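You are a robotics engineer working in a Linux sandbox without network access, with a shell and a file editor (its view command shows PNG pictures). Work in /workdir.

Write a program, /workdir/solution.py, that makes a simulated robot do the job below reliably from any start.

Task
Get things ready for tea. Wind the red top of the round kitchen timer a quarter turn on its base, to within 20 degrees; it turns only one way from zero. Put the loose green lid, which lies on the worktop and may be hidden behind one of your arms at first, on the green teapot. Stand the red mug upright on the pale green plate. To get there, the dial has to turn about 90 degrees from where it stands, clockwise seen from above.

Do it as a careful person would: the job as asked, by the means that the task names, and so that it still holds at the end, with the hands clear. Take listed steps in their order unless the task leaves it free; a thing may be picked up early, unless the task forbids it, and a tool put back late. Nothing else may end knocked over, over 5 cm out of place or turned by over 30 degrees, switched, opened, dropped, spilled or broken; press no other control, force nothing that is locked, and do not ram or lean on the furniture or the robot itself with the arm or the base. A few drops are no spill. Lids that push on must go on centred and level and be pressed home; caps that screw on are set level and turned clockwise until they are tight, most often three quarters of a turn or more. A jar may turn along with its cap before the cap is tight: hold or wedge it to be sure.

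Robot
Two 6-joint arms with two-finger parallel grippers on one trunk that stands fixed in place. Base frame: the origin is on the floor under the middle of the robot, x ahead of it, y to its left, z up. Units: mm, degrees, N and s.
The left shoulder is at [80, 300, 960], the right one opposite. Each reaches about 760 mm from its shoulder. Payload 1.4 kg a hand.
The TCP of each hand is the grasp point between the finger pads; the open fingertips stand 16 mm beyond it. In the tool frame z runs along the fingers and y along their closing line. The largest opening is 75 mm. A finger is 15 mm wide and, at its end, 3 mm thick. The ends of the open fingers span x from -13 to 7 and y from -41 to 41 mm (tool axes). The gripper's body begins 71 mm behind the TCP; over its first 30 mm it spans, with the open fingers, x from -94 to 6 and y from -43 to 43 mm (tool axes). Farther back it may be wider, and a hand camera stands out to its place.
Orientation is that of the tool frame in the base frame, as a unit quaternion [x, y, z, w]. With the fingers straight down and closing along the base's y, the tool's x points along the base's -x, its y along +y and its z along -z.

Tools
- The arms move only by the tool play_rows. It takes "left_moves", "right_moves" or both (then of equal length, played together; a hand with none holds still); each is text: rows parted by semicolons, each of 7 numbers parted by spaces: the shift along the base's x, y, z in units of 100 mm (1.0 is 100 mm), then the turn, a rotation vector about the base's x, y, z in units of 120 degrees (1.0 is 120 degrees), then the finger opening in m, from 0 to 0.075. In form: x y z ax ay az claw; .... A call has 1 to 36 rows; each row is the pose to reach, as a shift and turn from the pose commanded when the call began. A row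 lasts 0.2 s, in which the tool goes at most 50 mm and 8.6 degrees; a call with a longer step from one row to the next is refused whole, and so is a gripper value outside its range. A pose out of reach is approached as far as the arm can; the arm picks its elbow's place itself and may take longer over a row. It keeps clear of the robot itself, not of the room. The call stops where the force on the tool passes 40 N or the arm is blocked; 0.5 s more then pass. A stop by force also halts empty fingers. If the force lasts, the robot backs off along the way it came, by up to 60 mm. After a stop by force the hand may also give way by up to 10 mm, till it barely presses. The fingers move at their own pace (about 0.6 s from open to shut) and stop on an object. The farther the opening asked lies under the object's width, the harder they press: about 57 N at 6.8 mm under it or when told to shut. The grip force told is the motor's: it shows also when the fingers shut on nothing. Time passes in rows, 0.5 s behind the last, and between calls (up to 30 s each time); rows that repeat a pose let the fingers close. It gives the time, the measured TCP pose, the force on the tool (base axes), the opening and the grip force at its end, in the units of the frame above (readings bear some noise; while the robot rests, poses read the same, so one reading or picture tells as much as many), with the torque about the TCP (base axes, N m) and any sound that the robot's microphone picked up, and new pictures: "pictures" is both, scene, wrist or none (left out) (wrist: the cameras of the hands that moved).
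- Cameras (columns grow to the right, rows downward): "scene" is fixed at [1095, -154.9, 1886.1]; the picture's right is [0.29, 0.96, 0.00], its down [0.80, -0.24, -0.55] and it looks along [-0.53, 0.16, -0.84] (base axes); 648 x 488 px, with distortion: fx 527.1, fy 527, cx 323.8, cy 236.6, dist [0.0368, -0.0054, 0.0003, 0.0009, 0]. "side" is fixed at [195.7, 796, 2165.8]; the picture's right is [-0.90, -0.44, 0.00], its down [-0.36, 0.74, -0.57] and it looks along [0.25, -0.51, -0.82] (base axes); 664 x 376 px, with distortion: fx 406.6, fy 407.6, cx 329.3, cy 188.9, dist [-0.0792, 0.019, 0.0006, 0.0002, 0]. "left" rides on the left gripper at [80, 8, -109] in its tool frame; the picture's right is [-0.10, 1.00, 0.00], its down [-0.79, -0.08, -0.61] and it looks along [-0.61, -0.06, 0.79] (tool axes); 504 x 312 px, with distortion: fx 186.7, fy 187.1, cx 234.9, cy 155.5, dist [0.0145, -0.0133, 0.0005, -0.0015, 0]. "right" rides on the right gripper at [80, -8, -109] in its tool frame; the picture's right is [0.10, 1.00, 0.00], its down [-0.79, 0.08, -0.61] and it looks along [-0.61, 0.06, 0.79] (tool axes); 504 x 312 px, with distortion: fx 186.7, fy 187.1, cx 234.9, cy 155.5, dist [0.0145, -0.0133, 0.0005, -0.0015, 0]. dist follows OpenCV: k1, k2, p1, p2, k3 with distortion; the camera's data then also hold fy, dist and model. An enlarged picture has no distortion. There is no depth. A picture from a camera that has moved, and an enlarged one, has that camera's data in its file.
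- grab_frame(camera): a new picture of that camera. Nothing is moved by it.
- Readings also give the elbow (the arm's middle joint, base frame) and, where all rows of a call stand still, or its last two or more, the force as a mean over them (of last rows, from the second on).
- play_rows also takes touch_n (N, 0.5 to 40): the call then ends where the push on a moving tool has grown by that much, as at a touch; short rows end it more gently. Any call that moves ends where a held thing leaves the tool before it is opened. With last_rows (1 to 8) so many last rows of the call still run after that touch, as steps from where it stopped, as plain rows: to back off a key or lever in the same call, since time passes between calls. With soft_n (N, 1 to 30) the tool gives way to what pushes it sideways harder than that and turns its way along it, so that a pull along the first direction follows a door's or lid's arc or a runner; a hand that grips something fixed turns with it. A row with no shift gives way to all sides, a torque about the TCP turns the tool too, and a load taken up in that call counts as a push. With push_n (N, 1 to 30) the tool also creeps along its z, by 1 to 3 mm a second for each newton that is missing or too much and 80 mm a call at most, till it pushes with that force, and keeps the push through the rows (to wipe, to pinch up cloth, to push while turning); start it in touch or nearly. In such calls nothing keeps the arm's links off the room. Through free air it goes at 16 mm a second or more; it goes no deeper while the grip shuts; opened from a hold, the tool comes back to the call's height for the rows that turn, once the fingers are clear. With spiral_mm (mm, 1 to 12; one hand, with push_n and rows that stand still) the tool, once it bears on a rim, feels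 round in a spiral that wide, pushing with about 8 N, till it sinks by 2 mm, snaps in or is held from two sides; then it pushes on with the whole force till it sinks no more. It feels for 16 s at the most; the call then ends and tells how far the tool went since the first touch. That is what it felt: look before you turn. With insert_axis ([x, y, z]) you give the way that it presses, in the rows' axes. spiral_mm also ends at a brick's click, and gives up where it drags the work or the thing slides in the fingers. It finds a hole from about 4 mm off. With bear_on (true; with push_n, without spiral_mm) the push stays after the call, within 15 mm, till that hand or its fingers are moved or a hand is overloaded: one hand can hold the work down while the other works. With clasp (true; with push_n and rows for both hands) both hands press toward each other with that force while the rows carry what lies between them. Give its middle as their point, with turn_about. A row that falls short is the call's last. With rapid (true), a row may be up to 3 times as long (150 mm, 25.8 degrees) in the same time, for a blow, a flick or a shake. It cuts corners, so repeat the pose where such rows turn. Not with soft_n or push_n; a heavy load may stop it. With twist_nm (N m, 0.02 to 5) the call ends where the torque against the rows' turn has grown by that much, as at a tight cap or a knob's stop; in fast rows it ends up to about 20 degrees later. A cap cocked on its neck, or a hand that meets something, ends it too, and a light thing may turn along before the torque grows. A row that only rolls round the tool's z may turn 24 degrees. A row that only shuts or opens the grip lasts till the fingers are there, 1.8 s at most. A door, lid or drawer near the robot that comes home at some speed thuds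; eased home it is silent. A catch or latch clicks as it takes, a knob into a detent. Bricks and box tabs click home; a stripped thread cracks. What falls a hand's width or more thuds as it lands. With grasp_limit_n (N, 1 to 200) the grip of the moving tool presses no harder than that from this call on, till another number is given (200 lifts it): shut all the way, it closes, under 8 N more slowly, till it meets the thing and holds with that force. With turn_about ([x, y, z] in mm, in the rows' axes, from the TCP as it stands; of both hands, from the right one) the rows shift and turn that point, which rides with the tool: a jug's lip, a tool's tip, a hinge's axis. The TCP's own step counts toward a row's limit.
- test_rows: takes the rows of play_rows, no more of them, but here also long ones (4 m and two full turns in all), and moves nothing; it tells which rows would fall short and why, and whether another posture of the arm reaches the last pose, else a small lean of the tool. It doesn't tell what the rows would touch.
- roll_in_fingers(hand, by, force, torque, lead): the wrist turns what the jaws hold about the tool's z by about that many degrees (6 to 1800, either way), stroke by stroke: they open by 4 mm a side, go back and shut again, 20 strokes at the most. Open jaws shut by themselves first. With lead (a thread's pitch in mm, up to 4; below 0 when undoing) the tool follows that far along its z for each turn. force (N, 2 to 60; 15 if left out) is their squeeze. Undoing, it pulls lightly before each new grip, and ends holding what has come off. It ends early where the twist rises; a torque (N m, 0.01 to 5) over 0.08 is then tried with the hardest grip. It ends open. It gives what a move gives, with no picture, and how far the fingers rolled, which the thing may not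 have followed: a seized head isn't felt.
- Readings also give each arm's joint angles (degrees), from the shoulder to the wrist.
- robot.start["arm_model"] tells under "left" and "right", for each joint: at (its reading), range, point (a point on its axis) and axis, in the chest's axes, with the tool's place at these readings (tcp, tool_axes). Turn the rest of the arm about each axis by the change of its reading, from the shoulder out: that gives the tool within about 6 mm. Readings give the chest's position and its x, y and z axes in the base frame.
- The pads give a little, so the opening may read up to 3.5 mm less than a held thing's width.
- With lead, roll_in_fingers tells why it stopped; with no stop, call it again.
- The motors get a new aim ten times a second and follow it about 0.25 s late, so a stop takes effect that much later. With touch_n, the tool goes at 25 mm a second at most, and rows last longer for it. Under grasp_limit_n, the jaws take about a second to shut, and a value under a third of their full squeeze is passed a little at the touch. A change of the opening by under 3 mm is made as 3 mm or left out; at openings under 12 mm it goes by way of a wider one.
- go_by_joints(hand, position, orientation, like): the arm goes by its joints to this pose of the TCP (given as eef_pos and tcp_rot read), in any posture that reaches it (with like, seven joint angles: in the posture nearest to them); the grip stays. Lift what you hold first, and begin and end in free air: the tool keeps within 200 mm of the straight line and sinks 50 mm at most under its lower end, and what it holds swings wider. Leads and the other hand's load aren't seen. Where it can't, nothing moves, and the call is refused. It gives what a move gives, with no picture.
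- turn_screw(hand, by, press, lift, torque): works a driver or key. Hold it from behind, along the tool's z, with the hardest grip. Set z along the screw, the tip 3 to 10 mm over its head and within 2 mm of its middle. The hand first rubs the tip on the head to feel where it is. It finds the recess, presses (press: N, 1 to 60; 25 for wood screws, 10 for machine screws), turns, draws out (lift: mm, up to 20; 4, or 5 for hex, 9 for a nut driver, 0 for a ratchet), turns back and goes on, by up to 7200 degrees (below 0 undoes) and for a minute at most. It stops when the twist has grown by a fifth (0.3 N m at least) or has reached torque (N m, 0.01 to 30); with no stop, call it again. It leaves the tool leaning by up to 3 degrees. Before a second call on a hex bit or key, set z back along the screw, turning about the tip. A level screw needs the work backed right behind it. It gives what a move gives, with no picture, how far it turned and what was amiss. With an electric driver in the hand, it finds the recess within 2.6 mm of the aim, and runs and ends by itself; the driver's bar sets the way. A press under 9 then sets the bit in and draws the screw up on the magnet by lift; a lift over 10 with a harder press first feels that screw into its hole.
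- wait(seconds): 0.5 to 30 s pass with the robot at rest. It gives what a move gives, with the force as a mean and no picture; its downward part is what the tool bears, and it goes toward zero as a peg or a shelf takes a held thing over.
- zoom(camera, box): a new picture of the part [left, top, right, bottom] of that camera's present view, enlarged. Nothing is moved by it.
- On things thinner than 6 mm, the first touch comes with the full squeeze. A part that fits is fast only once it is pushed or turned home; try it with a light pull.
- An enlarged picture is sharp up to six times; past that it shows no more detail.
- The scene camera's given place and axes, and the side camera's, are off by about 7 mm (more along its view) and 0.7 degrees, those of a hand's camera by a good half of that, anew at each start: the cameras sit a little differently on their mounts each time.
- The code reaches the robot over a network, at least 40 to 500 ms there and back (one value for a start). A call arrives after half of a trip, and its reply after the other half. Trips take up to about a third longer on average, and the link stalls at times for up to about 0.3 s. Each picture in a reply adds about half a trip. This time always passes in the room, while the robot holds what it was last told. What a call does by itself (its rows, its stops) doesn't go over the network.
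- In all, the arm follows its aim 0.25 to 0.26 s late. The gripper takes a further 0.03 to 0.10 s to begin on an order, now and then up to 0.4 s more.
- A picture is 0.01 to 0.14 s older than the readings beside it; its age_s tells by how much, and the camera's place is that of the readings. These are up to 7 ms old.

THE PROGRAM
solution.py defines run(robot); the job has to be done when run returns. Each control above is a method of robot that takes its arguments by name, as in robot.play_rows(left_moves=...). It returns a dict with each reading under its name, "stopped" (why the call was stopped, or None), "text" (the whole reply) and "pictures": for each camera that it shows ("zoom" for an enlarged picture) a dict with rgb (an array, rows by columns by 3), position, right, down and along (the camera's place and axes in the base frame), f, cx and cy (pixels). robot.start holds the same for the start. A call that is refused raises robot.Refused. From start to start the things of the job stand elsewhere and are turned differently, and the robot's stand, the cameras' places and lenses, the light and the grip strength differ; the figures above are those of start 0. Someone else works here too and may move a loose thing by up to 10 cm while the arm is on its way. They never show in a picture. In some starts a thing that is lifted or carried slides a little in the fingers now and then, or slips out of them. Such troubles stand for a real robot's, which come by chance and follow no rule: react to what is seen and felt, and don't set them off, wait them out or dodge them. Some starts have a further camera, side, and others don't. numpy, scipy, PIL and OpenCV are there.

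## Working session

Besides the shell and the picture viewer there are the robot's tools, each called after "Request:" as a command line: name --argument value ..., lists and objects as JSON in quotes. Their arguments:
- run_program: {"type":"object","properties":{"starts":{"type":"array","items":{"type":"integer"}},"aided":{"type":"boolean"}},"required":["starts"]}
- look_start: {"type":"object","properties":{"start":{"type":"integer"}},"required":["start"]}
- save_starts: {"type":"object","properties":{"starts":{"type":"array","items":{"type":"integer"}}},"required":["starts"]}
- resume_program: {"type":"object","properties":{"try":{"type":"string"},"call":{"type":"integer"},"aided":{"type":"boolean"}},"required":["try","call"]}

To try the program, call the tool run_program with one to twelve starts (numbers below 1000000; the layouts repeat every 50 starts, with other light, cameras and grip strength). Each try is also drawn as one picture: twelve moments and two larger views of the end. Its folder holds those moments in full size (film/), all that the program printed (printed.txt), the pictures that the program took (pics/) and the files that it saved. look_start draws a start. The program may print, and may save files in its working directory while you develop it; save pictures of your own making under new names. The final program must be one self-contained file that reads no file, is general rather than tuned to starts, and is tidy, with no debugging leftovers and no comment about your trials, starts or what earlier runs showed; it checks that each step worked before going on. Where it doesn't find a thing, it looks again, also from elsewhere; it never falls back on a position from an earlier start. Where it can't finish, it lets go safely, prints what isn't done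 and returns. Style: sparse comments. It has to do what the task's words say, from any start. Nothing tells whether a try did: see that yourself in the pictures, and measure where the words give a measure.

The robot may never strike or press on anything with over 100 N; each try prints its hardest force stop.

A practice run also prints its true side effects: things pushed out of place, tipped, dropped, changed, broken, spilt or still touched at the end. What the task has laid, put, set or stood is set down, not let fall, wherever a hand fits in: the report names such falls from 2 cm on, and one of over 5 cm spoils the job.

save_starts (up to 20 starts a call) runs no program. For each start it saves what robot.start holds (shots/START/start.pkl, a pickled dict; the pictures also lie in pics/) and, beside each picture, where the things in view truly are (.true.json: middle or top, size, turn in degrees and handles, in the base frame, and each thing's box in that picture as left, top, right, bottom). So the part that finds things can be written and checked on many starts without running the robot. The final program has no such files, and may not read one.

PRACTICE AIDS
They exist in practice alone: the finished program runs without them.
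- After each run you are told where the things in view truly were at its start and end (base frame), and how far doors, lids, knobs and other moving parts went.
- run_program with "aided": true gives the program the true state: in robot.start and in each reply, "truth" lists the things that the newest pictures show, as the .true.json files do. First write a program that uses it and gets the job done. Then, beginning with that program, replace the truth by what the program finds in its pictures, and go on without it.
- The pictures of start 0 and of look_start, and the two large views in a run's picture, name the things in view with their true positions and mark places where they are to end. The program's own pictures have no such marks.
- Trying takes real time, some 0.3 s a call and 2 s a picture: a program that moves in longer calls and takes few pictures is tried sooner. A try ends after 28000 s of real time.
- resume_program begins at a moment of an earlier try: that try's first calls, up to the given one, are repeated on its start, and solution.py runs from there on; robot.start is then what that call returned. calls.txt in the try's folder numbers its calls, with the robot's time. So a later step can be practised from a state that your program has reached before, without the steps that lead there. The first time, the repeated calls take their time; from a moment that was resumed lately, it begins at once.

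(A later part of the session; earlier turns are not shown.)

```bash
cd /workdir && cat src/f_job.py
```

```text
RUN_DOWN = 0.103  # degrees a second
WIND_TO, WOUND_ENOUGH, STILL_WOUND = 103.0, 94.0, 79.0
SEARCHED = (380.0, -640.0), (800.0, 680.0)


class Dial:
    """How far the timer is wound, by the numbers on its top and the red mark on its base."""

    def __init__(self):
        self.zero = np.zeros(360)  # for each bearing, what speaks for the top's zero pointing there
        self.wound, self.clock = 0, None
        self.stroke = 0.0  # made since the last reading
        self.unchecked = 0  # turned since the mark was last seen, so the base may have gone along

    def now(self, clock):
        return max(self.wound - RUN_DOWN * (clock - self.clock), 0.0) if self.clock else 0.0

    def mark(self):
        return self.zero.argmax() + self.wound

    def read(self, sights, clock):
        """Take in views with their fits. The mark counts only in a view whose numbers lie where they should."""
        def widened(evidence):
            return gaussian_filter1d(maximum_filter1d(evidence, 5, mode="wrap"), 1.5, mode="wrap")

        matches = [np.maximum(read_dial(*sight), 0.0) for sight in sights]
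        if not sights or self.wound and not self.stroke and np.max(matches) < 0.6:
            return
        numbers = sum(widened(match ** 2) for match in matches)
        marks = np.array([read_mark(*sight) for sight in sights])
        if not self.wound + self.stroke:
            self.zero += numbers + widened(0.5 * (marks.max(0) > 0.25))
        else:
            turns = range(int(self.now(clock) - self.wound) - 5, int(self.stroke) + 8)
            turned = max(turns, key=lambda t: (np.roll(self.zero, -t) + numbers).max())
            self.zero = np.roll(self.zero, -turned) + numbers
            self.wound, self.unchecked = self.wound + turned, self.unchecked + int(self.stroke)
            sound = [widened(match)[self.zero.argmax()] > 0.55 for match in matches]
            slips = np.arange(-8, self.unchecked + 10)
            shown = marks[sound].max(0, initial=0.0)[(self.mark() - slips) % 360]
            if shown.max() > 0.25:
                self.wound, self.unchecked = max(self.wound - slips[shown.argmax()], 0), 0
        self.stroke, self.clock = 0.0, clock


class Job:
    def __init__(self, robot):
        self.robot, self.scene, self.dial = robot, Camera(robot, "scene"), Dial()
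        self.arms = [Arm(robot, side) for side in ("left", "right")]
        self.things, self.held, self.working, self.ticking = {}, None, None, False

    def clock(self):
        return max(arm.clock for arm in self.arms)

    # Finding and measuring

    def confirm(self, camera, name, place):
        """The thing, if an enlarged picture shows it standing near this place.

        The scene camera is sure of the direction to it. A hand's camera may be pitched, but is sure of the distance.
        """
        shape, fixed = SHAPES[name], camera is self.scene
        view = camera.close_up(shape.points + place, (65 if shape.limbs else 30) + (0 if fixed else 30))
        fit = locate(view, shape, place, UPRIGHT, *(((15, 0, 15), 0.01) if fixed else ((30, 45, 45), 4.0)))
        if fit.support < shape.enough or fit.score < 0.3 or abs(fit.pos[2] - WORKTOP) > 60:
            return None
        ray, drop = fit.pos + shape.middle - view.eye, WORKTOP + shape.middle[2] - view.eye[2]
        share = drop / ray[2] if fixed else np.sqrt(max(ray @ ray - drop ** 2, 0.0)) / flat(ray)
        thing = Thing(np.r_[(view.eye + share * ray)[:2], WORKTOP])
        if shape.limbs:
            thing.handle += read_handle(view, shape, fit)
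        return thing

    def check_handle(self, name, old):
        """One view can leave in doubt where a handle points: add how it stood before, or what a hand's camera sees."""
        thing = self.things[name]
        if old:
            thing.handle += 0.2 * old.handle
        elif SHAPES[name].limbs and not self.held:
            arm = min(self.arms, key=lambda arm: flat(thing.pos - arm.points[0]))
            again = self.confirm(arm.camera, name, thing.pos)
            thing.handle += again.handle if again else 0.0

    def unmoved(self, name):
        thing = self.things[name]
        again = thing.on_worktop and self.confirm(self.scene, name, thing.pos)
        return again and flat(again.pos - thing.pos) < 10

    def survey(self, camera):
        """Look for the things that are missing, and follow those that have moved. Tells whether any has."""
        view, moved = camera.whole(), False
        for name, shape in SHAPES.items():
            old = self.things.get(name)
            if self.held and self.held.name == name or old and (camera is not self.scene or not old.on_worktop):
                continue
            corners = (old.pos[:2] - 125, old.pos[:2] + 125) if old else SEARCHED
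            for place, score in likely_places(view, shape, *corners):
                if old and (flat(place - old.pos) < 12 + shape.radius / 20 or score < 0.35):
                    break
                thing = self.confirm(camera, name, place)
                if thing and old and flat(thing.pos - old.pos) < 10:
                    break
                if thing:
                    self.things[name], moved = thing, moved or bool(old)
                    self.check_handle(name, old)
                    break
        return moved

    def watch(self):
        if self.survey(self.scene):
            raise Outdated("things keep moving")

    def find(self, *names):
        """Make sure that these things are known: if need be the hands' cameras search the worktop."""
        for arm, yaw in itertools.product(self.arms[::1 if "mug" in names else -1], (0.0, 40.0, -40.0)):
            if all(name in self.things for name in names):
                return
            if self.held:
                break
            self.look_out(arm, yaw)
            self.survey(self.scene)
            self.survey(arm.camera)
        for name in names:
            if name not in self.things:
                raise Trouble(f"the {name} can't be found")

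    def sight(self, arm, shape, pos, rot=UPRIGHT, window=(36, 27, 36), tilt=4.0, seated=False):
        """An enlarged view of a thing from the hand, and its fit there or None."""
        view = arm.camera.close_up(shape.framed @ rot.T + pos, min(max(window), 26) if window[0] < 60 else 200)
        if self.held and shape is not CARGO[self.held.name].lifted:
            view.hide(placed(*self.held.pose(), CARGO[self.held.name].lifted.points)[0], 3.0)
        fit = locate(view, shape, pos, rot, window, tilt)
        if seated:
            fit = max(fit, locate_cocked(view, shape, pos), key=Fit.worth)
        faint = seated and shape.colour == "green"  # against the teapot
        return view, fit if fit.support >= shape.enough - 0.22 * faint and fit.score > 0.25 else None

    def look(self, arm, name):
        """Measure a thing from the hand, and bring the arm's pose into line with it."""
        thing, shape = self.things[name], SHAPES[name]
        last, yaw = thing.pos, thing.yaw
        for _ in range(6):
            view, fit = self.sight(arm, shape, last, seated=not thing.on_worktop)
            if fit is None:
                view, fit = self.sight(arm, shape, last, window=(120, 20, 120))
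            if fit is None:
                del self.things[name]
                arm.forget()
                raise Trouble(f"the {name} isn't where it was")
            if np.linalg.norm(fit.pos - last) < 6 + shape.radius / 20:
                break
            last = fit.pos
            arm.wait()
        if thing.on_worktop and tilt_of(fit.rot) > 8 and fit.support < 0.7:
            raise Trouble(f"the {name} is partly hidden or stands aslant")
        if name == "mug":
            thing.handle += read_handle(view, shape, fit)
        if name == "pot":
            below = fit.pos + fit.rot @ POT_MOUTH.middle - POT_MOUTH.middle
            mouth = fit_outline(view, POT_MOUTH, below, UPRIGHT, [8, 8, 8, 1.5, 1.5])
            shape, fit = (POT_MOUTH, mouth) if mouth.support > POT_MOUTH.enough else (shape, fit)
        seen, lean = (fit.pos + fit.rot @ shape.middle, fit.rot[:, 2]), 1 if thing.on_worktop else 8
        off = arm.learn(*seen, thing.pos + shape.middle, lean)
        if off is not None and self.unmoved(name):
            arm.forget()
            off = arm.learn(*seen, thing.pos + shape.middle, lean)
        if off is not None:
            thing.pos = thing.pos + off
        if off is not None or abs(wrap(thing.yaw - yaw)) > 25:
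            raise Outdated(f"the {name} keeps moving")
        return view, fit

    def planned(self, name, plan, *args):
        """A plan for getting at a thing. If there is none, the hands first measure how far off it truly is."""
        try:
            return plan(self.arms, self.things, *args)
        except Trouble:
            for arm in self.arms:
                way = self.things[name].pos - arm.points[0]
                if flat(way) < 750:
                    self.look_out(arm, bearing(way))
                    arm.forget()
                    self.look(arm, name)
        return plan(self.arms, self.things, *args)

    def check_hold(self):
        """Measure how the thing sits in the fingers."""
        held, cargo = self.held, CARGO[self.held.name]
        if not held.gripped():
            raise Trouble(f"the {held.name} has left the fingers")
        fit = self.sight(held.arm, cargo.lifted, *held.pose(), window=(12, cargo.slide, 12), tilt=8.0)[1]
        if fit and (fit.support > 0.66 or np.linalg.norm(fit.pos - held.pose()[0]) < 6):
            held.set(fit.pos, fit.rot)

    # Moving

    def bulk(self, arm):
        """Points on the hand and on what it holds."""
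        points, held = hand_points(arm.opening), self.held
        return np.vstack([points, CARGO[held.name].bulk @ held.rot.T + held.pos]) if held else points

    def travel(self, arm, goal):
        room, step = (24.0, 26.0) if self.held else (32.0 + 1.5 * arm.astray(arm.forward(goal)[0][0]), 42.0)
        arm.play(plan_route(arm, goal, self.bulk(arm), obstacles(self.things), room, step))

    def look_out(self, arm, yaw):
        self.use(arm)
        self.travel(arm, arm.reach(arm.points[0] * [1, 1, 0] + 370 * heading(yaw) + 1110 * UP, hand_rot(yaw, 28))[0][0])

    def use(self, arm):
        """Only one arm at a time is over the worktop."""
        if self.working not in (None, arm):
            self.travel(self.working, self.working.parked)
            self.working = None
            self.watch()
        self.working = arm

    def home_in(self, arm, name, pos, rot, above):
        """Bring the open fingers down around a thing, by way of a roomy pose. Returns the views of it on the way."""
        def margin():
            return arm.reach([pos, hover], rot)[1].min()

        hover = pos + above * UP
        planned, thing = margin(), self.things[name]
        self.use(arm)
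        self.travel(arm, plan_vantage(arm, self.things, name, hover, rot))
        self.watch()
        sights = [self.look(arm, name)]
        if margin() < np.clip(planned - 3, 0.3, 5):
            raise Outdated(f"the {name} is hard to reach")
        for part in (0.6, 1.0) if np.linalg.norm(arm.pose()[0] - hover) > 100 else (1.0,):
            arm.go(hover, rot, part=part)
            sights.append(self.look(arm, name))
        if flat(arm.pose()[0] - pos) > 3:
            arm.settle(hover, rot)
            sights.append(self.look(arm, name))
        arm.settle(pos, rot, step=10.0)
        fit = self.sight(arm, SHAPES[name], thing.pos, window=(9, 9, 12), seated=not thing.on_worktop)[1]
        if not fit or flat(fit.pos - thing.pos) > 5:
            self.look(arm, name)
            arm.settle(pos, rot)
        return sights

    def withdraw(self):
        """Take the working hand up from where it is, and let go unless it still carries something."""
        arm = self.working
        if not self.held and not arm.opening:
            arm.grip(OPEN if arm.width > 30 else WIDE)
        pos, rot = arm.pose()
        if clearance(pos, rot, self.bulk(arm), obstacles(self.things))[0] < 20:
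            arm.rise(40.0)
        if arm.adrift:
            arm.take_up(arm.q)

    # The steps

    def wind_timer(self):
        for _ in range(20):
            self.find("timer")
            if self.dial.now(self.clock()) >= WOUND_ENOUGH:
                self.find_mark()
                self.ticking = self.dial.wound >= WOUND_ENOUGH - 5
                if self.ticking:
                    return
            wound = self.dial.now(self.clock())
            arm, pitch, yaw, size = self.planned("timer", plan_stroke, WIND_TO - wound)
            pos = self.things["timer"].pos + grip_offset("timer", yaw, pitch)
            if arm.opening != OPEN:
                arm.grip(OPEN)
            sights = self.home_in(arm, "timer", pos, hand_rot(yaw, pitch), 32.0)
            self.dial.read(sights + self.dial_from_afar(), self.clock())
            size = min(size, WIND_TO - self.dial.wound)
            if size > 3:
                self.stroke(arm, yaw, pitch, size)
            arm.rise(34.0)
            self.dial.read([self.look(arm, "timer")] + self.dial_from_afar(), self.clock())
        raise Trouble("the dial doesn't follow the fingers")

    def find_mark(self):
        """If the mark on the base has been out of sight, look for it from afar and from other sides."""
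        if self.dial.unchecked:
            self.use(None)
            self.dial.read(self.dial_from_afar(), self.clock())
        for slip in (10, 70):
            peek = self.dial.unchecked and plan_peek(self.arms, self.things, self.dial.mark() - slip)
            if peek:
                self.use(peek[0])
                self.travel(*peek)
                self.watch()
                self.dial.read([self.look(peek[0], "timer")], self.clock())

    def keep_wound(self):
        if self.ticking and self.dial.now(self.clock()) < STILL_WOUND:
            self.ticking = False
            self.attempt(self.wind_timer)

    def dial_from_afar(self):
        shape, place = SHAPES["timer"], self.things["timer"].pos
        view = self.scene.close_up(shape.framed + place, 24)
        fit = locate(view, shape, place, UPRIGHT, (15, 0, 15), 0.01)
        return [(view, fit)] if fit.support > 0.5 else []

    def stroke(self, arm, yaw, pitch, size):
        """Turn the dial clockwise, bearing down on it so that the base stays."""
        arm.grip(0.0, grasp_limit_n=20)
        if not 54 < arm.width < 66:
            raise Trouble("the fingers missed the dial")
        share = np.r_[np.zeros(6), ease(size / 2.5)[:, 0], np.ones(5)]
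        press = np.r_[np.linspace(0, 1, 7)[1:], np.ones(len(share) - 10), np.linspace(1, 0, 5)[1:]]
        (pos, rot), offset, turns = arm.pose(), grip_offset("timer", yaw, pitch), turn(np.outer(share, -size * UP))
        path, margin = arm.solve(pos - offset + turns @ offset, turns @ rot, arm.q)
        if margin.min() < 0:
            raise Trouble("the stroke is out of reach")
        self.dial.stroke = size
        arm.play(path, arm.give(path, 10.0 * press, -0.05 * press))
        arm.grip(OPEN)

    def take(self, name):
        cargo, thing = CARGO[name], self.things[name]
        arm, pitch, yaw, side, opening = self.planned(name, plan_take, name)
        if arm.opening != opening:
            arm.grip(opening)
        self.home_in(arm, name, thing.pos + grip_offset(name, yaw, pitch, side), hand_rot(yaw, pitch), cargo.above)
        arm.grip(0.0, grasp_limit_n=cargo.squeeze)
        self.held, arm.load = Held(name, arm, self.things.pop(name).pos), cargo.weight
        if not self.held.gripped():
            raise Trouble(f"the fingers missed the {name}")
        grip, width = self.held.pos, arm.width
        shift, (pos, rot) = plan_slide(arm, self.things, thing.pos, SHAPES[name].radius), arm.pose()
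        if shift.any():
            arm.go(pos + shift + 6 * UP, rot, step=8.0)
        arm.rise(30.0, step=10.0)
        self.check_hold()
        if thing.on_worktop and (np.linalg.norm(self.held.pos - grip) > 11 or arm.width < width - 2.5):
            self.put(self.held.below())
            raise Trouble(f"the {name} slides in the fingers")

    def put(self, seat, base=None):
        """Set what is held on a seat, which may be that of another thing, let go and rise."""
        held, arm, cargo = self.held, self.held.arm, CARGO[self.held.name]
        yaw, tips = plan_put(arm, self.things, held.name, held.grasp(), seat), np.arange(12.0)

        def over(height):
            pos, rot = put_pose(seat + height * UP, yaw, tips, held.grasp())
            k = (np.maximum(4.5 - arm.reach(pos, rot)[1], 0) + 0.1 * tips).argmin()
            return pos[k], rot[k]

        if base and arm.astray() > 30:
            self.travel(arm, plan_vantage(arm, self.things, base, *over(OVER_SEAT + 3)))
            self.look(arm, base)
        self.travel(arm, arm.reach(*over(OVER_SEAT + 3))[0][0])
        self.watch()
        for k in range(6 if base else 0):
            self.check_hold()
            self.look(arm, base)
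            if k and flat(held.pose()[0] - seat) < cargo.play / 4:
                break
            arm.settle(*over(OVER_SEAT - 3), step=15.0)
        arm.set_down(*over(-1.0))
        if not held.gripped() or not -7 < held.pose()[0][2] - seat[2] < 4:
            self.check_hold()
            if not -7 < held.pose()[0][2] - seat[2] < 4 + 0.7 * tilt_of(held.pose()[1]):
                raise Trouble(f"the {held.name} doesn't come down on its place")
        arm.load = 0.0
        arm.go(*arm.pose())
        arm.grip(WIDE)
        self.things[held.name], self.held = Thing(seat), None
        arm.rise(cargo.above)

    def sits(self, name):
        """Whether a thing just let go stands level on its seat."""
        cargo, seat = CARGO[name], self.things[name].pos
        fit = self.sight(self.working, SHAPES[name], seat, window=(24, 15, 24), seated=True)[1]
        if not fit or tilt_of(fit.rot) > cargo.lean:
            return False
        return flat(fit.pos - seat) < cargo.play + 2 and abs(fit.pos[2] - seat[2]) < 5

    def move_onto(self, name):
        base = CARGO[name].base
        if not self.held:
            self.keep_wound()
            self.find(name, base)
            self.take(name)
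        self.find(base)
        self.put(seat_of(name, self.things), base)
        if not self.sits(name):
            self.travel(self.working, plan_vantage(self.working, self.things, name, *self.working.pose()))
            if not self.sits(name):
                raise Trouble(f"the {name} doesn't sit right on the {base}")

    def let_go(self):
        """Set down what is still held: where it came from, or else right below."""
        if self.held:
            for place in self.held.origin, self.held.below():
                self.attempt(lambda: self.held and self.put(place))
        if self.held:
            self.held, self.working.load = None, 0.0
            self.attempt(self.withdraw)

    def prepare(self):
        """Lift both hands clear of the worktop and out of the scene camera's way."""
        for arm in self.arms:
            pos, rot = arm.pose()
            arm.go(np.array([pos[0] - 30, pos[1], max(pos[2] + 10, WORKTOP + 100)]), turn(-15 * rot[:, 1]) @ rot)
            arm.take_up(arm.parked)
            arm.camera.calibrate()
        self.survey(self.scene)

    def attempt(self, step, *args):
        """Try a step till it is done. Returns None, or what is wrong."""
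        wrong, failures = None, 0.0
        while failures < 4:
            try:
                if wrong:
                    self.recover(wrong)
                return step(*args)
            except Exception as trouble:  # also a refused call or a failed fit must not leave a thing in the hand
                wrong, failures = trouble, failures + (0.4 if isinstance(trouble, Outdated) else 1)
        return wrong

    def recover(self, trouble):
        """Get clear and look again. A lid that has slipped may lie on the teapot."""
        lost = self.held and not self.held.gripped()
        if lost:
            self.held, self.working.load = None, 0.0
        if self.working:
            self.withdraw()
        if isinstance(trouble, Outdated) and not lost:
            return
        if self.working and not self.held:
            self.travel(self.working, self.working.parked)
        self.survey(self.scene)
        if not self.held and "lid" not in self.things and "pot" in self.things:
            if covered(self.scene.whole(), self.things["pot"].pos):
                self.things["lid"] = Thing(seat_of("lid", self.things))


class Held:
    """A thing in a hand's fingers, with its pose in the tool frame."""

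    def __init__(self, name, arm, origin):
        self.name, self.arm, self.origin = name, arm, origin
        self.set(origin, UPRIGHT)

    def set(self, pos, rot):
        tool_pos, tool_rot = self.arm.pose()
        self.pos, self.rot = (pos - tool_pos) @ tool_rot, tool_rot.T @ rot

    def pose(self):
        tool_pos, tool_rot = self.arm.pose()
        return tool_pos + tool_rot @ self.pos, tool_rot @ self.rot

    def below(self):
        return np.r_[self.pose()[0][:2], WORKTOP]

    def grasp(self):
        return self.pos, self.rot[:, 2]

    def gripped(self):
        low, high = CARGO[self.name].widths
        return low < self.arm.width < high


def run(robot):
    job = Job(robot)
    job.attempt(job.prepare)
    steps = {"the timer is not wound": [job.wind_timer], "the lid is not on the teapot": [job.move_onto, "lid"],
             "the mug is not on the plate": [job.move_onto, "mug"]}
    wrong = {}
    for words in 2 * list(steps):  # a step that has failed may work once the others have made room
        if wrong.get(words, True):
            wrong[words] = job.attempt(*steps[words])
            job.let_go()
    job.keep_wound()
    job.attempt(job.use, None)
    for words, why in wrong.items():
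        if why:
            print(f"Not done: {words}: {why}")
```

```bash
cd /workdir && cat src/c_vision.py; cat ed.py; cat dev_shim.py; cat drag_shim.py
```

```text
class View:
    """A picture with its camera. Gains set its colours right, a shift and a turn the camera's pose."""

    def __init__(self, pic, gains=1.0, shift=0.0, rot=UPRIGHT):
        self.rgb = (np.asarray(pic["rgb"]) * gains).astype(np.float32)
        self.eye = rot @ np.asarray(pic["position"], float) + shift
        self.axes = np.array([pic["right"], pic["down"], pic["along"]], float) @ rot.T
        self.f = np.array([pic["f"], pic.get("fy", pic["f"])], float)
        self.centre = np.array([pic["cx"], pic["cy"]], float)
        self.dist = np.asarray(pic.get("dist", np.zeros(5)), float)
        self.size = np.array(self.rgb.shape[1::-1])
        self.clear = np.ones(self.rgb.shape[:2], np.uint8)
        log = np.log(cv2.GaussianBlur(self.rgb, (0, 0), 0.8) + 12.0)
        self.tones = np.dstack([log[..., 0] - log[..., 1], log[..., 2] - log[..., 1], 0.5 * log.mean(2)])

    def project(self, points):
        d = (points - self.eye) @ self.axes.T
        depth = np.maximum(d[..., 2], 1.0)
        x, y = np.clip(d[..., 0] / depth, -2, 2), np.clip(d[..., 1] / depth, -2, 2)
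        k1, k2, p1, p2, k3 = self.dist
        r2 = x * x + y * y
        k = 1 + r2 * (k1 + r2 * (k2 + r2 * k3))
        xy = [x * k + 2 * p1 * x * y + p2 * (r2 + 2 * x * x), y * k + p1 * (r2 + 2 * y * y) + 2 * p2 * x * y]
        return np.stack(xy, -1) * self.f + self.centre

    def scale(self, point):
        return self.f[0] / max((point - self.eye) @ self.axes[2], 1.0)

    def hide(self, points, margin):
        """Leave out what lies behind these points' hull, and margin mm around it."""
        hull = cv2.convexHull(np.round(self.project(points)).astype(np.int32))
        cv2.fillConvexPoly(self.clear, hull, 0)
        cv2.polylines(self.clear, [hull], True, 0, int(np.clip(2 * margin * self.scale(points.mean(0)), 1, 100)))

    def holds(self, px):
        at = np.clip(px, 0, self.size - 1).astype(int)
        return np.all((px >= 1) & (px <= self.size - 2), -1) & (self.clear[at[..., 1], at[..., 0]] > 0)

    def sample(self, px, image=None):
        image, px = self.tones if image is None else image, px.astype(np.float32)
        return cv2.remap(image, px[..., 0], px[..., 1], cv2.INTER_LINEAR, borderMode=cv2.BORDER_REPLICATE)


def likeness(tones, colour):
    red, blue, light = tones[..., 0], tones[..., 1], tones[..., 2]
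    if colour == "red":
        return ramp(red + 0.8 * blue, 0.08, 0.3)
    if colour == "green":
        return ramp(-red - 0.35 * blue, 0.08, 0.22)
    if colour == "pale":
        return np.minimum(ramp(-red - 0.7 * blue, 0.08, 0.17), ramp(-red, -0.1, 0.0)) * ramp(light, 2.1, 2.3)
    return ramp(-light, -2.35, -2.05)


def beyond(inner, outer, colour):
    """Whether the outer tones lie off the thing: of another colour, or in a dark hollow of a green one."""
    hollow = ramp(inner[..., 2] - outer[..., 2], 0.2, 0.4) if colour == "green" else 0.0
    return np.maximum(1.0 - likeness(outer, colour), hollow)


def edges(view, px, normals, span, colour):
    """Offset and strength of the best edge within span pixels along each normal."""
    step = max(span / 12.0, 0.5)
    reach, width = int(np.ceil(span / step)), max(int(round(max(span / 4.0, 1.5) / step)), 2)
    offsets = np.arange(-reach - 2 * width, reach + 2 * width + 1) * step
    line = view.sample(px[:, None] + normals[:, None] * offsets[:, None])
    total = np.concatenate([np.zeros_like(line[:, :1]), np.cumsum(line, 1)], 1)
    i = np.arange(2 * reach + 1) + 2 * width
    inner, outer = (total[:, i] - total[:, i - width]) / width, (total[:, i + width + 1] - total[:, i + 1]) / width
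    deep = (total[:, i] - total[:, i - 2 * width]) / (2 * width)
    far = (total[:, i + 2 * width + 1] - total[:, i + width + 1]) / width
    gate = (0.25 + 0.75 * likeness(deep, colour)) * (0.4 + 0.6 * beyond(deep, far, colour))
    strength = np.linalg.norm(inner - outer, axis=2) * gate
    score = strength * (1.0 - 0.4 * (offsets[i] / span) ** 2)
    best = score.argmax(1)
    close = offsets[i][best, None] + np.linspace(-1, 1, 9) * max(2.5, 1.5 * step)
    rgb = view.sample(px[:, None] + normals[:, None] * close[..., None], view.rgb)
    slope = np.maximum((np.diff(rgb, axis=1) * (rgb[:, -1:] - rgb[:, :1])).sum(2), 1e-3) ** 2
    return (slope * (close[:, 1:] + close[:, :-1])).sum(1) / (2 * slope.sum(1)), strength[np.arange(len(px)), best]


class Fit:
    def __init__(self, pos, rot, support=0.0):
        self.pos, self.rot, self.support, self.score = pos, rot, support, 0.0

    def worth(self):
        return self.support * (0.3 + self.score)


def fit_outline(view, shape, pos, rot, slack, spans=(6, 4, 3, 2, 1.5, 1.5)):
    """Move the thing onto its edges. slack: how far x, y, z (mm) and the two tilts (deg) may be off."""
    middle, change = pos + rot @ shape.middle, np.zeros(5)
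    prior = np.diag(1.0 / np.square(slack))

    def pose(v):
        tilted = turn([v[3], v[4], 0.0]) @ rot
        return middle + v[:3] - tilted @ shape.middle, tilted

    def place(points, v):
        p, r = pose(v)
        return points @ r.T + p

    for span_mm in spans:
        points, normals = shape.outline(view, *pose(change))
        px = view.project(place(points, change))
        seen = view.holds(px)
        if seen.sum() < 12:
            return Fit(pos, rot)
        scale = view.scale(middle + change[:3])
        span = max(span_mm * scale, 2.5 * shape.blur * scale, 2.5)
        found, strength = edges(view, px[seen], normals[seen], span, shape.colour)
        jac = np.stack([((view.project(place(points, change + 0.1 * e)) - px) * normals).sum(1)[seen] / 0.1
                        for e in np.eye(5)], 1)
        step, noise = np.zeros(5), max(0.5 * span, 1.2 * scale)
        for tolerance in (1.0, 0.6, 0.4, 0.3):
            miss = found - jac @ step
            weight = ramp(strength, 0.02, 0.12) / (1 + (miss / (tolerance * span)) ** 2) ** 2 / noise ** 2
            info = (jac.T * weight) @ jac + prior
            step = np.linalg.solve(info, jac.T @ (weight * found) - prior @ change)
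        change += step
    good = (np.abs(found - jac @ step) < max(shape.blur * scale, 1.2)) & (strength > 0.04)
    return Fit(*pose(change), good.sum() / max(seen.sum(), shape.shown * len(seen)))


def scan(view, shape, places, rot=UPRIGHT):
    """How well the thing's colour ends at its outline, for each of some neighbouring places."""
    here = places.mean(0)
    points, normals = shape.outline(view, here, rot, COARSE)
    out = normals @ view.axes[:2] @ rot
    near, far = max(0.05 * shape.radius, 1.2 / view.scale(here)), max(0.22 * shape.radius, 2.5 / view.scale(here))
    solid = ~shape.in_mouth(rot.T @ (view.eye - here), points - far * out)
    total, count = np.zeros((2, len(places)))
    for width in (near, far) if solid.any() else ():
        inner, outer = (view.project(places[:, None] + (points + s * width * out)[solid] @ rot.T) for s in (-1, 1))
        seen = view.holds(inner) & view.holds(outer)
        inner, outer = view.sample(inner), view.sample(outer)
        total = total + (likeness(inner, shape.colour) * beyond(inner, outer, shape.colour) * seen).sum(1)
        count = count + seen.sum(1)
    return total / np.maximum(count, 1.6 * shape.shown * solid.sum() + 1e-6)


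def likely_places(view, shape, low, high):
    """Up to three places on the worktop between two corners where the thing may stand, with their scores."""
    step, places, scores = max(5.0, shape.radius / 9), [], []
    xs, ys = (np.array_split(np.arange(a, b, step), np.ceil((b - a) / 130)) for a, b in zip(low, high))
    for x, y in itertools.product(xs, ys):
        tile = np.stack(np.meshgrid(x, y, [WORKTOP]), -1).reshape(-1, 3)
        tile = tile[view.holds(view.project(tile + shape.middle))]
        if len(tile):
            places.append(tile)
            scores.append(scan(view, shape, tile))
    if not places:
        return []
    places, scores, peaks = np.vstack(places), np.concatenate(scores), []
    while len(peaks) < 3 and scores.max() > 0.2:
        peaks.append((places[scores.argmax()], scores.max()))
        scores = np.where(flat(places - peaks[-1][0]) < shape.radius, 0.0, scores)
    return peaks


def places_round(view, pos, aside, up, deep):
    """A grid of places about pos: across the view, up and down, and along the view."""
    ahead, step = unit((pos - view.eye) * [1, 1, 0]), 3.0 if aside < 60 else 5.0
    ranges = [np.arange(-int(r / s), int(r / s) + 1) * s for r, s in ((aside, step), (up, step), (deep, 2 * step))]
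    return pos + np.stack(np.meshgrid(*ranges), -1).reshape(-1, 3) @ np.array([np.cross(UP, ahead), UP, ahead])


def locate(view, shape, pos, rot, window, tilt):
    """The best fit within a window (aside, up, deep, mm) about pos, tilted by some tilt degrees at most.

    A fit close to the expected pose is preferred.
    """
    best = fit_outline(view, shape, pos, rot, [4, 4, 4, tilt / 2, tilt / 2], (3.5, 2.5, 2, 1.5, 1.5))
    best.score = scan(view, shape, best.pos[None], best.rot)[0]
    if best.support > 0.85:
        return best
    places = places_round(view, pos, *window)
    score, to_beat = scan(view, shape, places, rot), 1.2 * best.worth()
    for _ in range(4):
        k = score.argmax()
        if score[k] < 0.12 or best.support > 0.85:
            break
        fit = fit_outline(view, shape, places[k], rot, [15, 15, 15, tilt, tilt],
                          np.r_[0.16 * shape.radius, 0.12 * shape.radius, 0.08 * shape.radius, 3, 2, 1.5, 1.5])
        fit.score = scan(view, shape, fit.pos[None], fit.rot)[0]
        if fit.worth() > to_beat:
            best, to_beat = fit, fit.worth()
        score = np.where(np.linalg.norm(places - places[k], axis=1) < 16, 0.0, score)
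    return best


def locate_cocked(view, shape, pos):
    """The best fit of a thing that lies on its seat, level or not."""
    turns = [UPRIGHT] + [turn(lean * heading(a + 4 * lean)) for lean in (8, 16) for a in range(0, 360, 72)]
    poses = [(pos + shape.middle - rot @ shape.middle + 0.2 * tilt_of(rot) * UP, rot) for rot in turns]
    return max((locate(view, shape, *pose, (15, 9, 18), 5.0) for pose in poses), key=Fit.worth)


def read_handle(view, shape, fit):
    """For every second degree of bearing, how much colour beside the body a handle pointing there accounts for."""
    def pixels(points):
        return np.round(view.project(points @ fit.rot.T + fit.pos)).astype(np.int32)

    colour, scale, areas = (likeness(view.tones, shape.colour) - 0.5) * view.clear, view.scale(fit.pos), []
    cv2.fillConvexPoly(colour, cv2.convexHull(pixels(shape.points * [1.05, 1.05, 1])), 0)
    for out in heading(np.arange(0.0, 360, 2)):
        lines = [pixels(limb[:, :1] * out + limb[:, 1:] * UP) for limb in shape.limbs]
        areas.append(cv2.mean(colour * cv2.polylines(0 * view.clear, lines, False, 1, int(1 + 10 * scale)))[0])
    return np.array(areas) * colour.size / (30 * scale) ** 2


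def covered(view, pot):
    """Whether the teapot's mouth is as light as its shoulder, and so no longer a dark hollow."""
    mouth, shoulder = (view.sample(view.project(ring(r, z) + pot)[None])[0, :, 2] for r, z in ((20, 117), (55, 108)))
    return np.median(mouth) > np.median(shoulder) - 0.17


def unroll(view, fit, heights):
    """The timer's side at these heights and every degree of bearing, and how well each degree shows."""
    out = heading(np.arange(360.0))
    points = (31.0 * out + heights[:, None, None] * UP) @ fit.rot.T + fit.pos
    px = view.project(points)
    facing = (unit((view.eye - points[0]) * [1, 1, 0]) * out).sum(1)
    return view.sample(px), ramp(facing, 0.25, 0.6) * view.holds(px).all(0)


def printed_scale():
    """The numbers and long ticks on the dial, by height and degree. The 30 is lost in the label's seam."""
    scale = np.zeros((20, 360), np.float32)
    scale[15:, ::30] = 0.7
    for minutes in (0, 10, 20, 40, 50):
        ink = cv2.putText(np.zeros((100, 200), np.uint8), str(minutes), (10, 80), cv2.FONT_HERSHEY_SIMPLEX, 2.5, 255, 7)
        x, y, w, h = cv2.boundingRect(ink)
        half = 4 * len(str(minutes))
        number = cv2.resize(ink[y:y + h, x:x + w], (2 * half - 1, 12), interpolation=cv2.INTER_AREA)
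        scale[2:14, 6 * minutes + np.arange(1 - half, half)] = number / 255
    return scale


def read_dial(view, fit):
    """For each bearing, how well the picture agrees with the dial's zero pointing there."""
    def smooth(band):
        return cv2.GaussianBlur(np.tile(band, 3), (0, 0), 1.0)[:, 360:720]

    tones, shows = unroll(view, fit, 50.2 - 0.5 * np.arange(20))
    light = tones[..., 2]
    paper = cv2.dilate(np.percentile(light, 80, axis=0)[None].astype(np.float32), np.ones((1, 7)))
    paper = cv2.medianBlur(np.tile(paper, 3), 5)
    ink = smooth(np.maximum(paper[:, 360:720] - light, 0.0))[2:]
    ink -= (ink * shows).sum(1, keepdims=True) / (shows.sum() + 1e-6)
    scale = smooth(printed_scale())[2:]
    scales = np.stack([np.roll(scale, k, 1) for k in range(360)])
    scales -= (scales * shows).sum(2, keepdims=True) / (shows.sum() + 1e-6)
    spread = np.sqrt((scales ** 2 * shows).sum((1, 2)) * (ink ** 2 * shows).sum())
    return (scales * ink * shows).sum((1, 2)) / (spread + 1e-6)


def read_mark(view, fit):
    """For each bearing, how much a thin red line stands out on the base."""
    tones, shows = unroll(view, fit, np.linspace(24.0, 30.0, 7))
    red = np.median(tones[..., 0] + 0.5 * tones[..., 1], axis=0)
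    beside = np.maximum(np.roll(red, 6), np.roll(red, -6))
    return (red - beside) * (shows > 0.3)


class Camera:
    """Its brightness and colour cast are evened out by the mean colour of its first picture."""
    usual = np.array([112.0, 103.0, 88.0])

    def __init__(self, robot, name):
        self.robot, self.name, self.first = robot, name, robot.start["pictures"][name]
        self.gains = self.usual / np.mean(self.first["rgb"], (0, 1))

    def view(self, pic):
        return View(pic, self.gains)

    def whole(self):
        return self.view(self.robot.grab_frame(camera=self.name)["pictures"][self.name])

    def close_up(self, points, margin):
        """An enlarged view of these points and margin mm around them."""
        lens = self.view(self.first)
        px, margin = lens.project(points), margin * lens.scale(points.mean(0))
        low = np.clip(px.min(0) - margin, 0, lens.size - 40)
        high = np.clip(px.max(0) + margin, low + 40, lens.size)
        return self.view(self.robot.zoom(camera=self.name, box=[int(v) for v in (*low, *high)])["pictures"]["zoom"])


class HandCamera(Camera):
    """Its views are placed by the hand's true pose, and leave out the fingers."""
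    usual = np.array([94.0, 85.0, 72.0])

    def __init__(self, arm):
        super().__init__(arm.robot, arm.side)
        self.arm, self.first_reading, self.mount = arm, arm.reading, np.zeros(3)

    def view(self, pic, fingers=False):
        read_pos, read_rot = self.first_reading if pic is self.first else self.arm.reading
        pos, rot = self.arm.pose()
        view = View(pic, self.gains, pos + rot @ (self.mount - read_rot.T @ read_pos), rot @ read_rot.T)
        finger = np.vstack([Fingers.edge, [(5, 65, -57), (-90, 37.5, -68)]]) + [0, (self.arm.width - OPEN) / 2, 0]
        for side in () if fingers else (1, -1):
            view.hide(finger * [1, side, 1] @ rot.T + pos, 2.5)
        return view

    def lens(self):
        """The camera's place and axes in the tool frame."""
        view, (pos, rot) = self.view(self.first), self.arm.pose()
        return (view.eye - pos) @ rot, view.axes @ rot

    def calibrate(self):
        """Find from the open fingers how the camera sits on its mount."""
        pic = self.robot.zoom(camera=self.name, box=[150, 110, 325, 215])["pictures"]["zoom"]
        pos, rot = self.arm.pose()
        fit = locate(self.view(pic, fingers=True), Fingers(), pos, rot, (9, 9, 12), 0.01)
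        if fit.support > 0.75:
            self.mount += (pos - fit.pos) @ rot
def sub(f,a,b,n=1):
    s=open(f).read(); assert s.count(a)>=1,(f,a)
    if n==1: assert s.count(a)==1,(f,a,s.count(a))
    open(f,'w').write(s.replace(a,b))
def between(f,a,b,new):
    s=open(f).read(); i=s.index(a); j=s.index(b,i+1) if b else len(s)
    open(f,'w').write(s[:i]+new+s[j:])
A,B,C,D,P,J=['/workdir/src/'+x for x in ('a_head.py','b_shapes.py','c_vision.py','d_arm.py','e_plan.py','f_job.py')]


import pickle, time, traceback
np.set_printoptions(precision=1, suppress=True, linewidth=200)
OUT = open('trace.txt', 'w'); SIGHTS = []; MOVES = []
def say(*a): print(*a, file=OUT, flush=True)
class Logged:
    def __init__(s, robot):
        s.r = robot; s.start = robot.start; s.Refused = robot.Refused; s.n = 0; s.last = robot.start; s.pic = None
        s.T = {t['name']: t for t in robot.start.get('truth', [])}; s.fresh = set()
    def __getattr__(s, name):
        def call(**k):
            r = getattr(s.r, name)(**k); s.n += 1
            if 'clock' in r: s.last = r
            for p in r.get('pictures', {}).values(): s.pic = p
            for t in r.get('truth', []):
                o = s.T.get(t['name'])
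                if o and t['name'] in NAMES.values() and np.linalg.norm(np.subtract(o['centre'], t['centre'])) > 1.5 and not (JOB[0].held and NAMES[JOB[0].held.name] == t['name']):
                    say('      TRUTH moved', t['name'], o['centre'], t['centre'], t.get('yaw'), t.get('tilt'))
                s.T[t['name']] = t
            extra = {a: b for a, b in r.items() if 'sound' in a or 'hear' in a or 'microphone' in a}
            if extra or r.get('stopped') or any('out of reach' in x for x in r): say('      !!', s.n, name, r.get('stopped'), extra, [(x, r[x]) for x in r if 'reach' in x or 'width' in x])
            return r
        return call
NAMES = {'timer': 'kitchen timer', 'lid': 'teapot lid', 'pot': 'teapot', 'mug': 'mug', 'plate': 'side plate'}
JOB = []; LAST = [0]
def truth(name):
    t = JOB[0].robot.T.get(NAMES[name])
    if not t: return np.full(3, np.nan)
    c = np.array(t['centre']) + {'pot': 3, 'mug': -19}.get(name, 0) * heading(t['yaw']); c[2] -= t['size'][2] / 2
    return c
def tr(name):
    t = JOB[0].robot.T.get(NAMES[name], {}); return f"{truth(name)} yaw {t.get('yaw')} tilt {t.get('tilt')}"
def hook(cls, name):
    def deco(f):
        old = getattr(cls, name) if not isinstance(cls, dict) else cls[name]
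        new = lambda *a, **k: f(old, *a, **k)
        if isinstance(cls, dict): cls[name] = new
        else: setattr(cls, name, new)
    return deco
def stamp(): return '%3d %5.1f' % (JOB[0].robot.n, JOB[0].robot.last['clock'])
@hook(Job, '__init__')
def _(old, s, r): JOB.append(s); old(s, r)
@hook(Arm, 'play')
def _(old, s, path, lead=0.0, wiggle=False):
    q0, p0 = s.q, s.pose()[0]; old(s, path, lead, wiggle); p = s.forward(path[-1])[0][0]
    MOVES.append((s.side, q0, path, s.aim.copy(), s.q.copy(), s.load, wiggle))
    say(stamp(), '  play', s.side[0], len(path), 'by', p - p0, 'err', s.pose()[0] - p, 'q', s.q.round(), 'F', np.array(JOB[0].robot.last[s.side + '_force']), 'W' if wiggle else '', '%.1f' % s.load if s.load else '')
@hook(Arm, 'grip')
def _(old, s, o, **k): old(s, o, **k); say(stamp(), '  grip', o, '->', s.width, JOB[0].robot.last[s.side + '_finger_force'])
@hook(HandCamera, 'calibrate')
def _(old, s): old(s); say(stamp(), 'mount', s.name, s.mount)
@hook(globals(), 'locate')
def _(old, view, shape, pos, rot, window, tilt):
    fit = old(view, shape, pos, rot, window, tilt); J = JOB[0]; name = next((k for k, v in SHAPES.items() if v is shape), 'lifted' if shape is LIFTED_LID else 'fingers')
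    SIGHTS.append(dict(n=J.robot.n, name=name, rgb=np.clip(view.rgb+.5,0,255).astype(np.uint8), eye=view.eye, axes=view.axes, f=view.f, centre=view.centre, dist=view.dist, clear=view.clear,
                       args=(pos, rot, window, tilt), fit=(fit.pos, fit.rot, fit.support, fit.score), T=dict(J.robot.T), held=J.held and J.held.name,
                       arm=J.working and (J.working.side, J.working.pose(), J.working.q, J.working.width)))
    say(stamp(), '  see', name, 'far' if tilt < .1 else 'wrist', 'off', fit.pos - pos, 'tilt', turn_of(fit.rot @ rot.T)[:2], 'sup %.2f score %.2f' % (fit.support, fit.score), 'WIDE' if window[0] > 60 else '')
    return fit
@hook(Job, 'confirm')
def _(old, s, camera, name, place):
    t = old(s, camera, name, place)
    say(stamp(), 'confirm', camera.name, name, place, t and (t.pos - truth(name), t.yaw, round(t.handle.max(), 2)), '| true', tr(name)); return t
@hook(Job, 'check_hold')
def _(old, s):
    old(s); h = s.held; b = CARGO[h.name].base
    if b in s.things: say(stamp(), '  hold', h.pos, 'tilt %.1f' % tilt_of(h.pose()[1]), 'to seat', h.pose()[0] - seat_of(h.name, s.things), '| true', truth(h.name) - truth(b) - CARGO[h.name].seat * UP, s.robot.T.get(NAMES[h.name], {}).get('tilt'))
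@hook(Job, 'look')
def _(old, s, arm, name):
    r = old(s, arm, name); h = s.held
    if h: say(stamp(), '  look: to seat', h.pose()[0] - seat_of(h.name, s.things), '| true', truth(h.name) - truth(name) - CARGO[h.name].seat * UP, s.robot.T.get(NAMES[h.name], {}).get('tilt'), 'sup %.2f' % r[1].support)
    return r
@hook(Dial, 'read')
def _(old, s, sights, clock):
    old(s, sights, clock); T = JOB[0].robot.T
    say(stamp(), 'DIAL', s.wound, 'zero', s.zero.argmax(), 'unchecked', s.unchecked, 'marks', np.array([read_mark(*x).max() for x in sights]), '| true', T.get('dial', {}).get('now'), 'base', T.get('kitchen timer', {}).get('yaw'))
for _n in ('plan_stroke', 'plan_take', 'plan_put', 'plan_slide'):
    @hook(globals(), _n)
    def _(old, *a):
        r = old(*a); t = old.__name__, [getattr(v, 'side', None) or round(float(v), 1) for v in (r if isinstance(r, tuple) else np.atleast_1d(r))]
        if LAST[0] != t: say(stamp(), *t); LAST[0] = t
        return r
@hook(Job, 'sits')
def _(old, s, name):
    r = old(s, name); b = CARGO[name].base
    say(stamp(), 'SITS', name, r, '| true', truth(name) - truth(b) - CARGO[name].seat * UP, s.robot.T.get(NAMES[name], {}).get('tilt')); return r
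@hook(Job, 'recover')
def _(old, s, t):
    say(stamp(), 'RECOVER', type(t).__name__, t); print('recover', str(t)[:70])
    if not isinstance(t, Trouble): say(*traceback.format_exception(t)); print('BUG', type(t))
    old(s, t)
_run = run
def run(robot):
    r = Logged(robot)
    try: _run(r)
    except Exception: say(traceback.format_exc()); raise
    finally:
        say(stamp(), 'END', *[k + ' ' + tr(k) for k in NAMES], r.T.get('dial', {}).get('now'))
        pickle.dump(SIGHTS, open('sights.pkl', 'wb')); pickle.dump(MOVES, open('moves.pkl', 'wb'))
@hook(Arm, 'forget')
def _(old, s): old(s); say(stamp(), 'FORGET', s.side, s.offsets); print('forget', s.side)
@hook(Arm, 'learn')
def _(old, s, *a):
    r = old(s, *a); say(stamp(), '  learn', s.side[0], s.offsets, '' if r is None else f'MOVED {r}'); return r
def run(robot):
    r = Logged(robot); job = Job(r); job.prepare(); arm = job.arms[1]
    for radius, height, press, side, pitch in ((20, 21, 5.0, -1, 44), (20, 21, 3.0, 1, 44), (28, 18, 5.0, -1, 50), (28, 18, 3.0, 1, 50)):
        thing = job.things["lid"]; yaw = bearing(thing.pos - arm.points[0]); out = heading(yaw + 90 * side); rot = hand_rot(yaw, pitch)
        arm.grip(44.0)
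        pos = thing.pos + radius * out + (height + 4) * UP - rot @ [7.0, 0, 16.0]
        job.attempt(job.home_in, arm, "lid", pos + 25 * UP, rot, 10.0)
        arm.grip(0.0); arm.settle(pos, rot, 10.0)
        share = np.r_[np.zeros(6), ease(10)[:, 0], np.ones(5)]
        push = np.r_[np.linspace(0, 1, 7)[1:], np.ones(len(share) - 10), np.linspace(1, 0, 5)[1:]]
        path, margin = arm.solve(pos - 4 * UP + np.outer(share, 50 * out), rot, arm.q)
        before = truth("lid"); arm.play(path, arm.give(path, press * push)); moved = arm.pose()[0] - pos
        arm.rise(35.0); arm.grip(44.0); r.grab_frame(camera="scene")
        print(radius, press, side, "hand", moved, "lid", truth("lid") - before)
        job.attempt(job.look, arm, "lid")
    pickle.dump(SIGHTS, open('sights.pkl', 'wb'))
```

```bash
cd /workdir && cat t76.py; ls runs | tail -30
```

```text
from t70 import *
d,_=layout(20);arm=Arm(FakeRobot(d),'right')
def best(th,kind):
    thing=th['lid'];pitch,yaw=grid(np.arange(12.,67,3),yaws_at(arm,thing.pos,75));rot=hand_rot(yaw,pitch);out=(-99,)
    for side in (0,) if kind in (44,31) else (1,-1):
        if side: 
            lat,h={'hook':(37.5-12.5,30),'top':(39,40),'dome':(37.5+19,21.5)}[kind]
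            pos=thing.pos+h*UP+lat*heading(yaw+90*side)+(3 if kind=='hook' else 0)*heading(yaw)-rot@[7,0,16.];op=75
        else: pos,op=thing.pos+grip_offset('lid',yaw,pitch),kind
        ok=np.minimum(arm.reach(pos,rot)[1],arm.reach(pos+25*UP,rot)[1])>4
        g=np.where(ok,clearance(pos,rot,hand_points(op),obstacles(th,'lid')),-99);k=g.argmax();out=max(out,(g[k],pitch[k],yaw[k],side))
    return out
def one(i):
    rng=np.random.default_rng(i)
    while True:
        th={'pot':Thing(np.array([rng.uniform(570,650),rng.uniform(-200,-120),900]))};th['pot'].handle[rng.integers(180)]=1
        th['lid']=Thing(th['pot'].pos+rng.uniform(104,165)*heading(rng.uniform(-125,-50)))
        if not overlap('lid',th,6) and th['lid'].pos[0]<715: break
    a=best(th,44)
    if a[0]>8: return i,th,a
    return i,th,a,best(th,31),best(th,'hook'),best(th,'top'),best(th,'dome')
if __name__=='__main__':
    with Pool(2) as p: R=p.map(one,range(400))
    pickle.dump([(r[0],r[1]['pot'].pos,r[1]['pot'].yaw,r[1]['lid'].pos) for r in R if len(r)>3],open('t76.pkl','wb'))
    H=[r for r in R if len(r)>3];print(len(H),'of',len(R));G=np.array([[x[0] for x in r[2:]] for r in H])
    for t in (-5,0,4,8): print('gap <',t,(G<t).sum(0))
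    for r in sorted(H,key=lambda r:r[3][0])[:30]:
        th=r[1];print(r[0],(th['lid'].pos-th['pot'].pos)[:2].round(),th['lid'].pos[0].round(),th['pot'].yaw,*['| %5.1f p%2d y%3d s%2d'%x for x in r[2:]])
038_start121
038_start122
039_start123
039_start124
039_start125
039_start126
039_start127
039_start128
039_start129
039_start130
039_start131
039_start132
039_start133
039_start134
042_start126
042_start156
042_start160
042_start165
042_start170
042_start171
042_start173
042_start174
042_start178
042_start181
042_start182
042_start184
043_start160
043_start170
044_start4
044_start9
```

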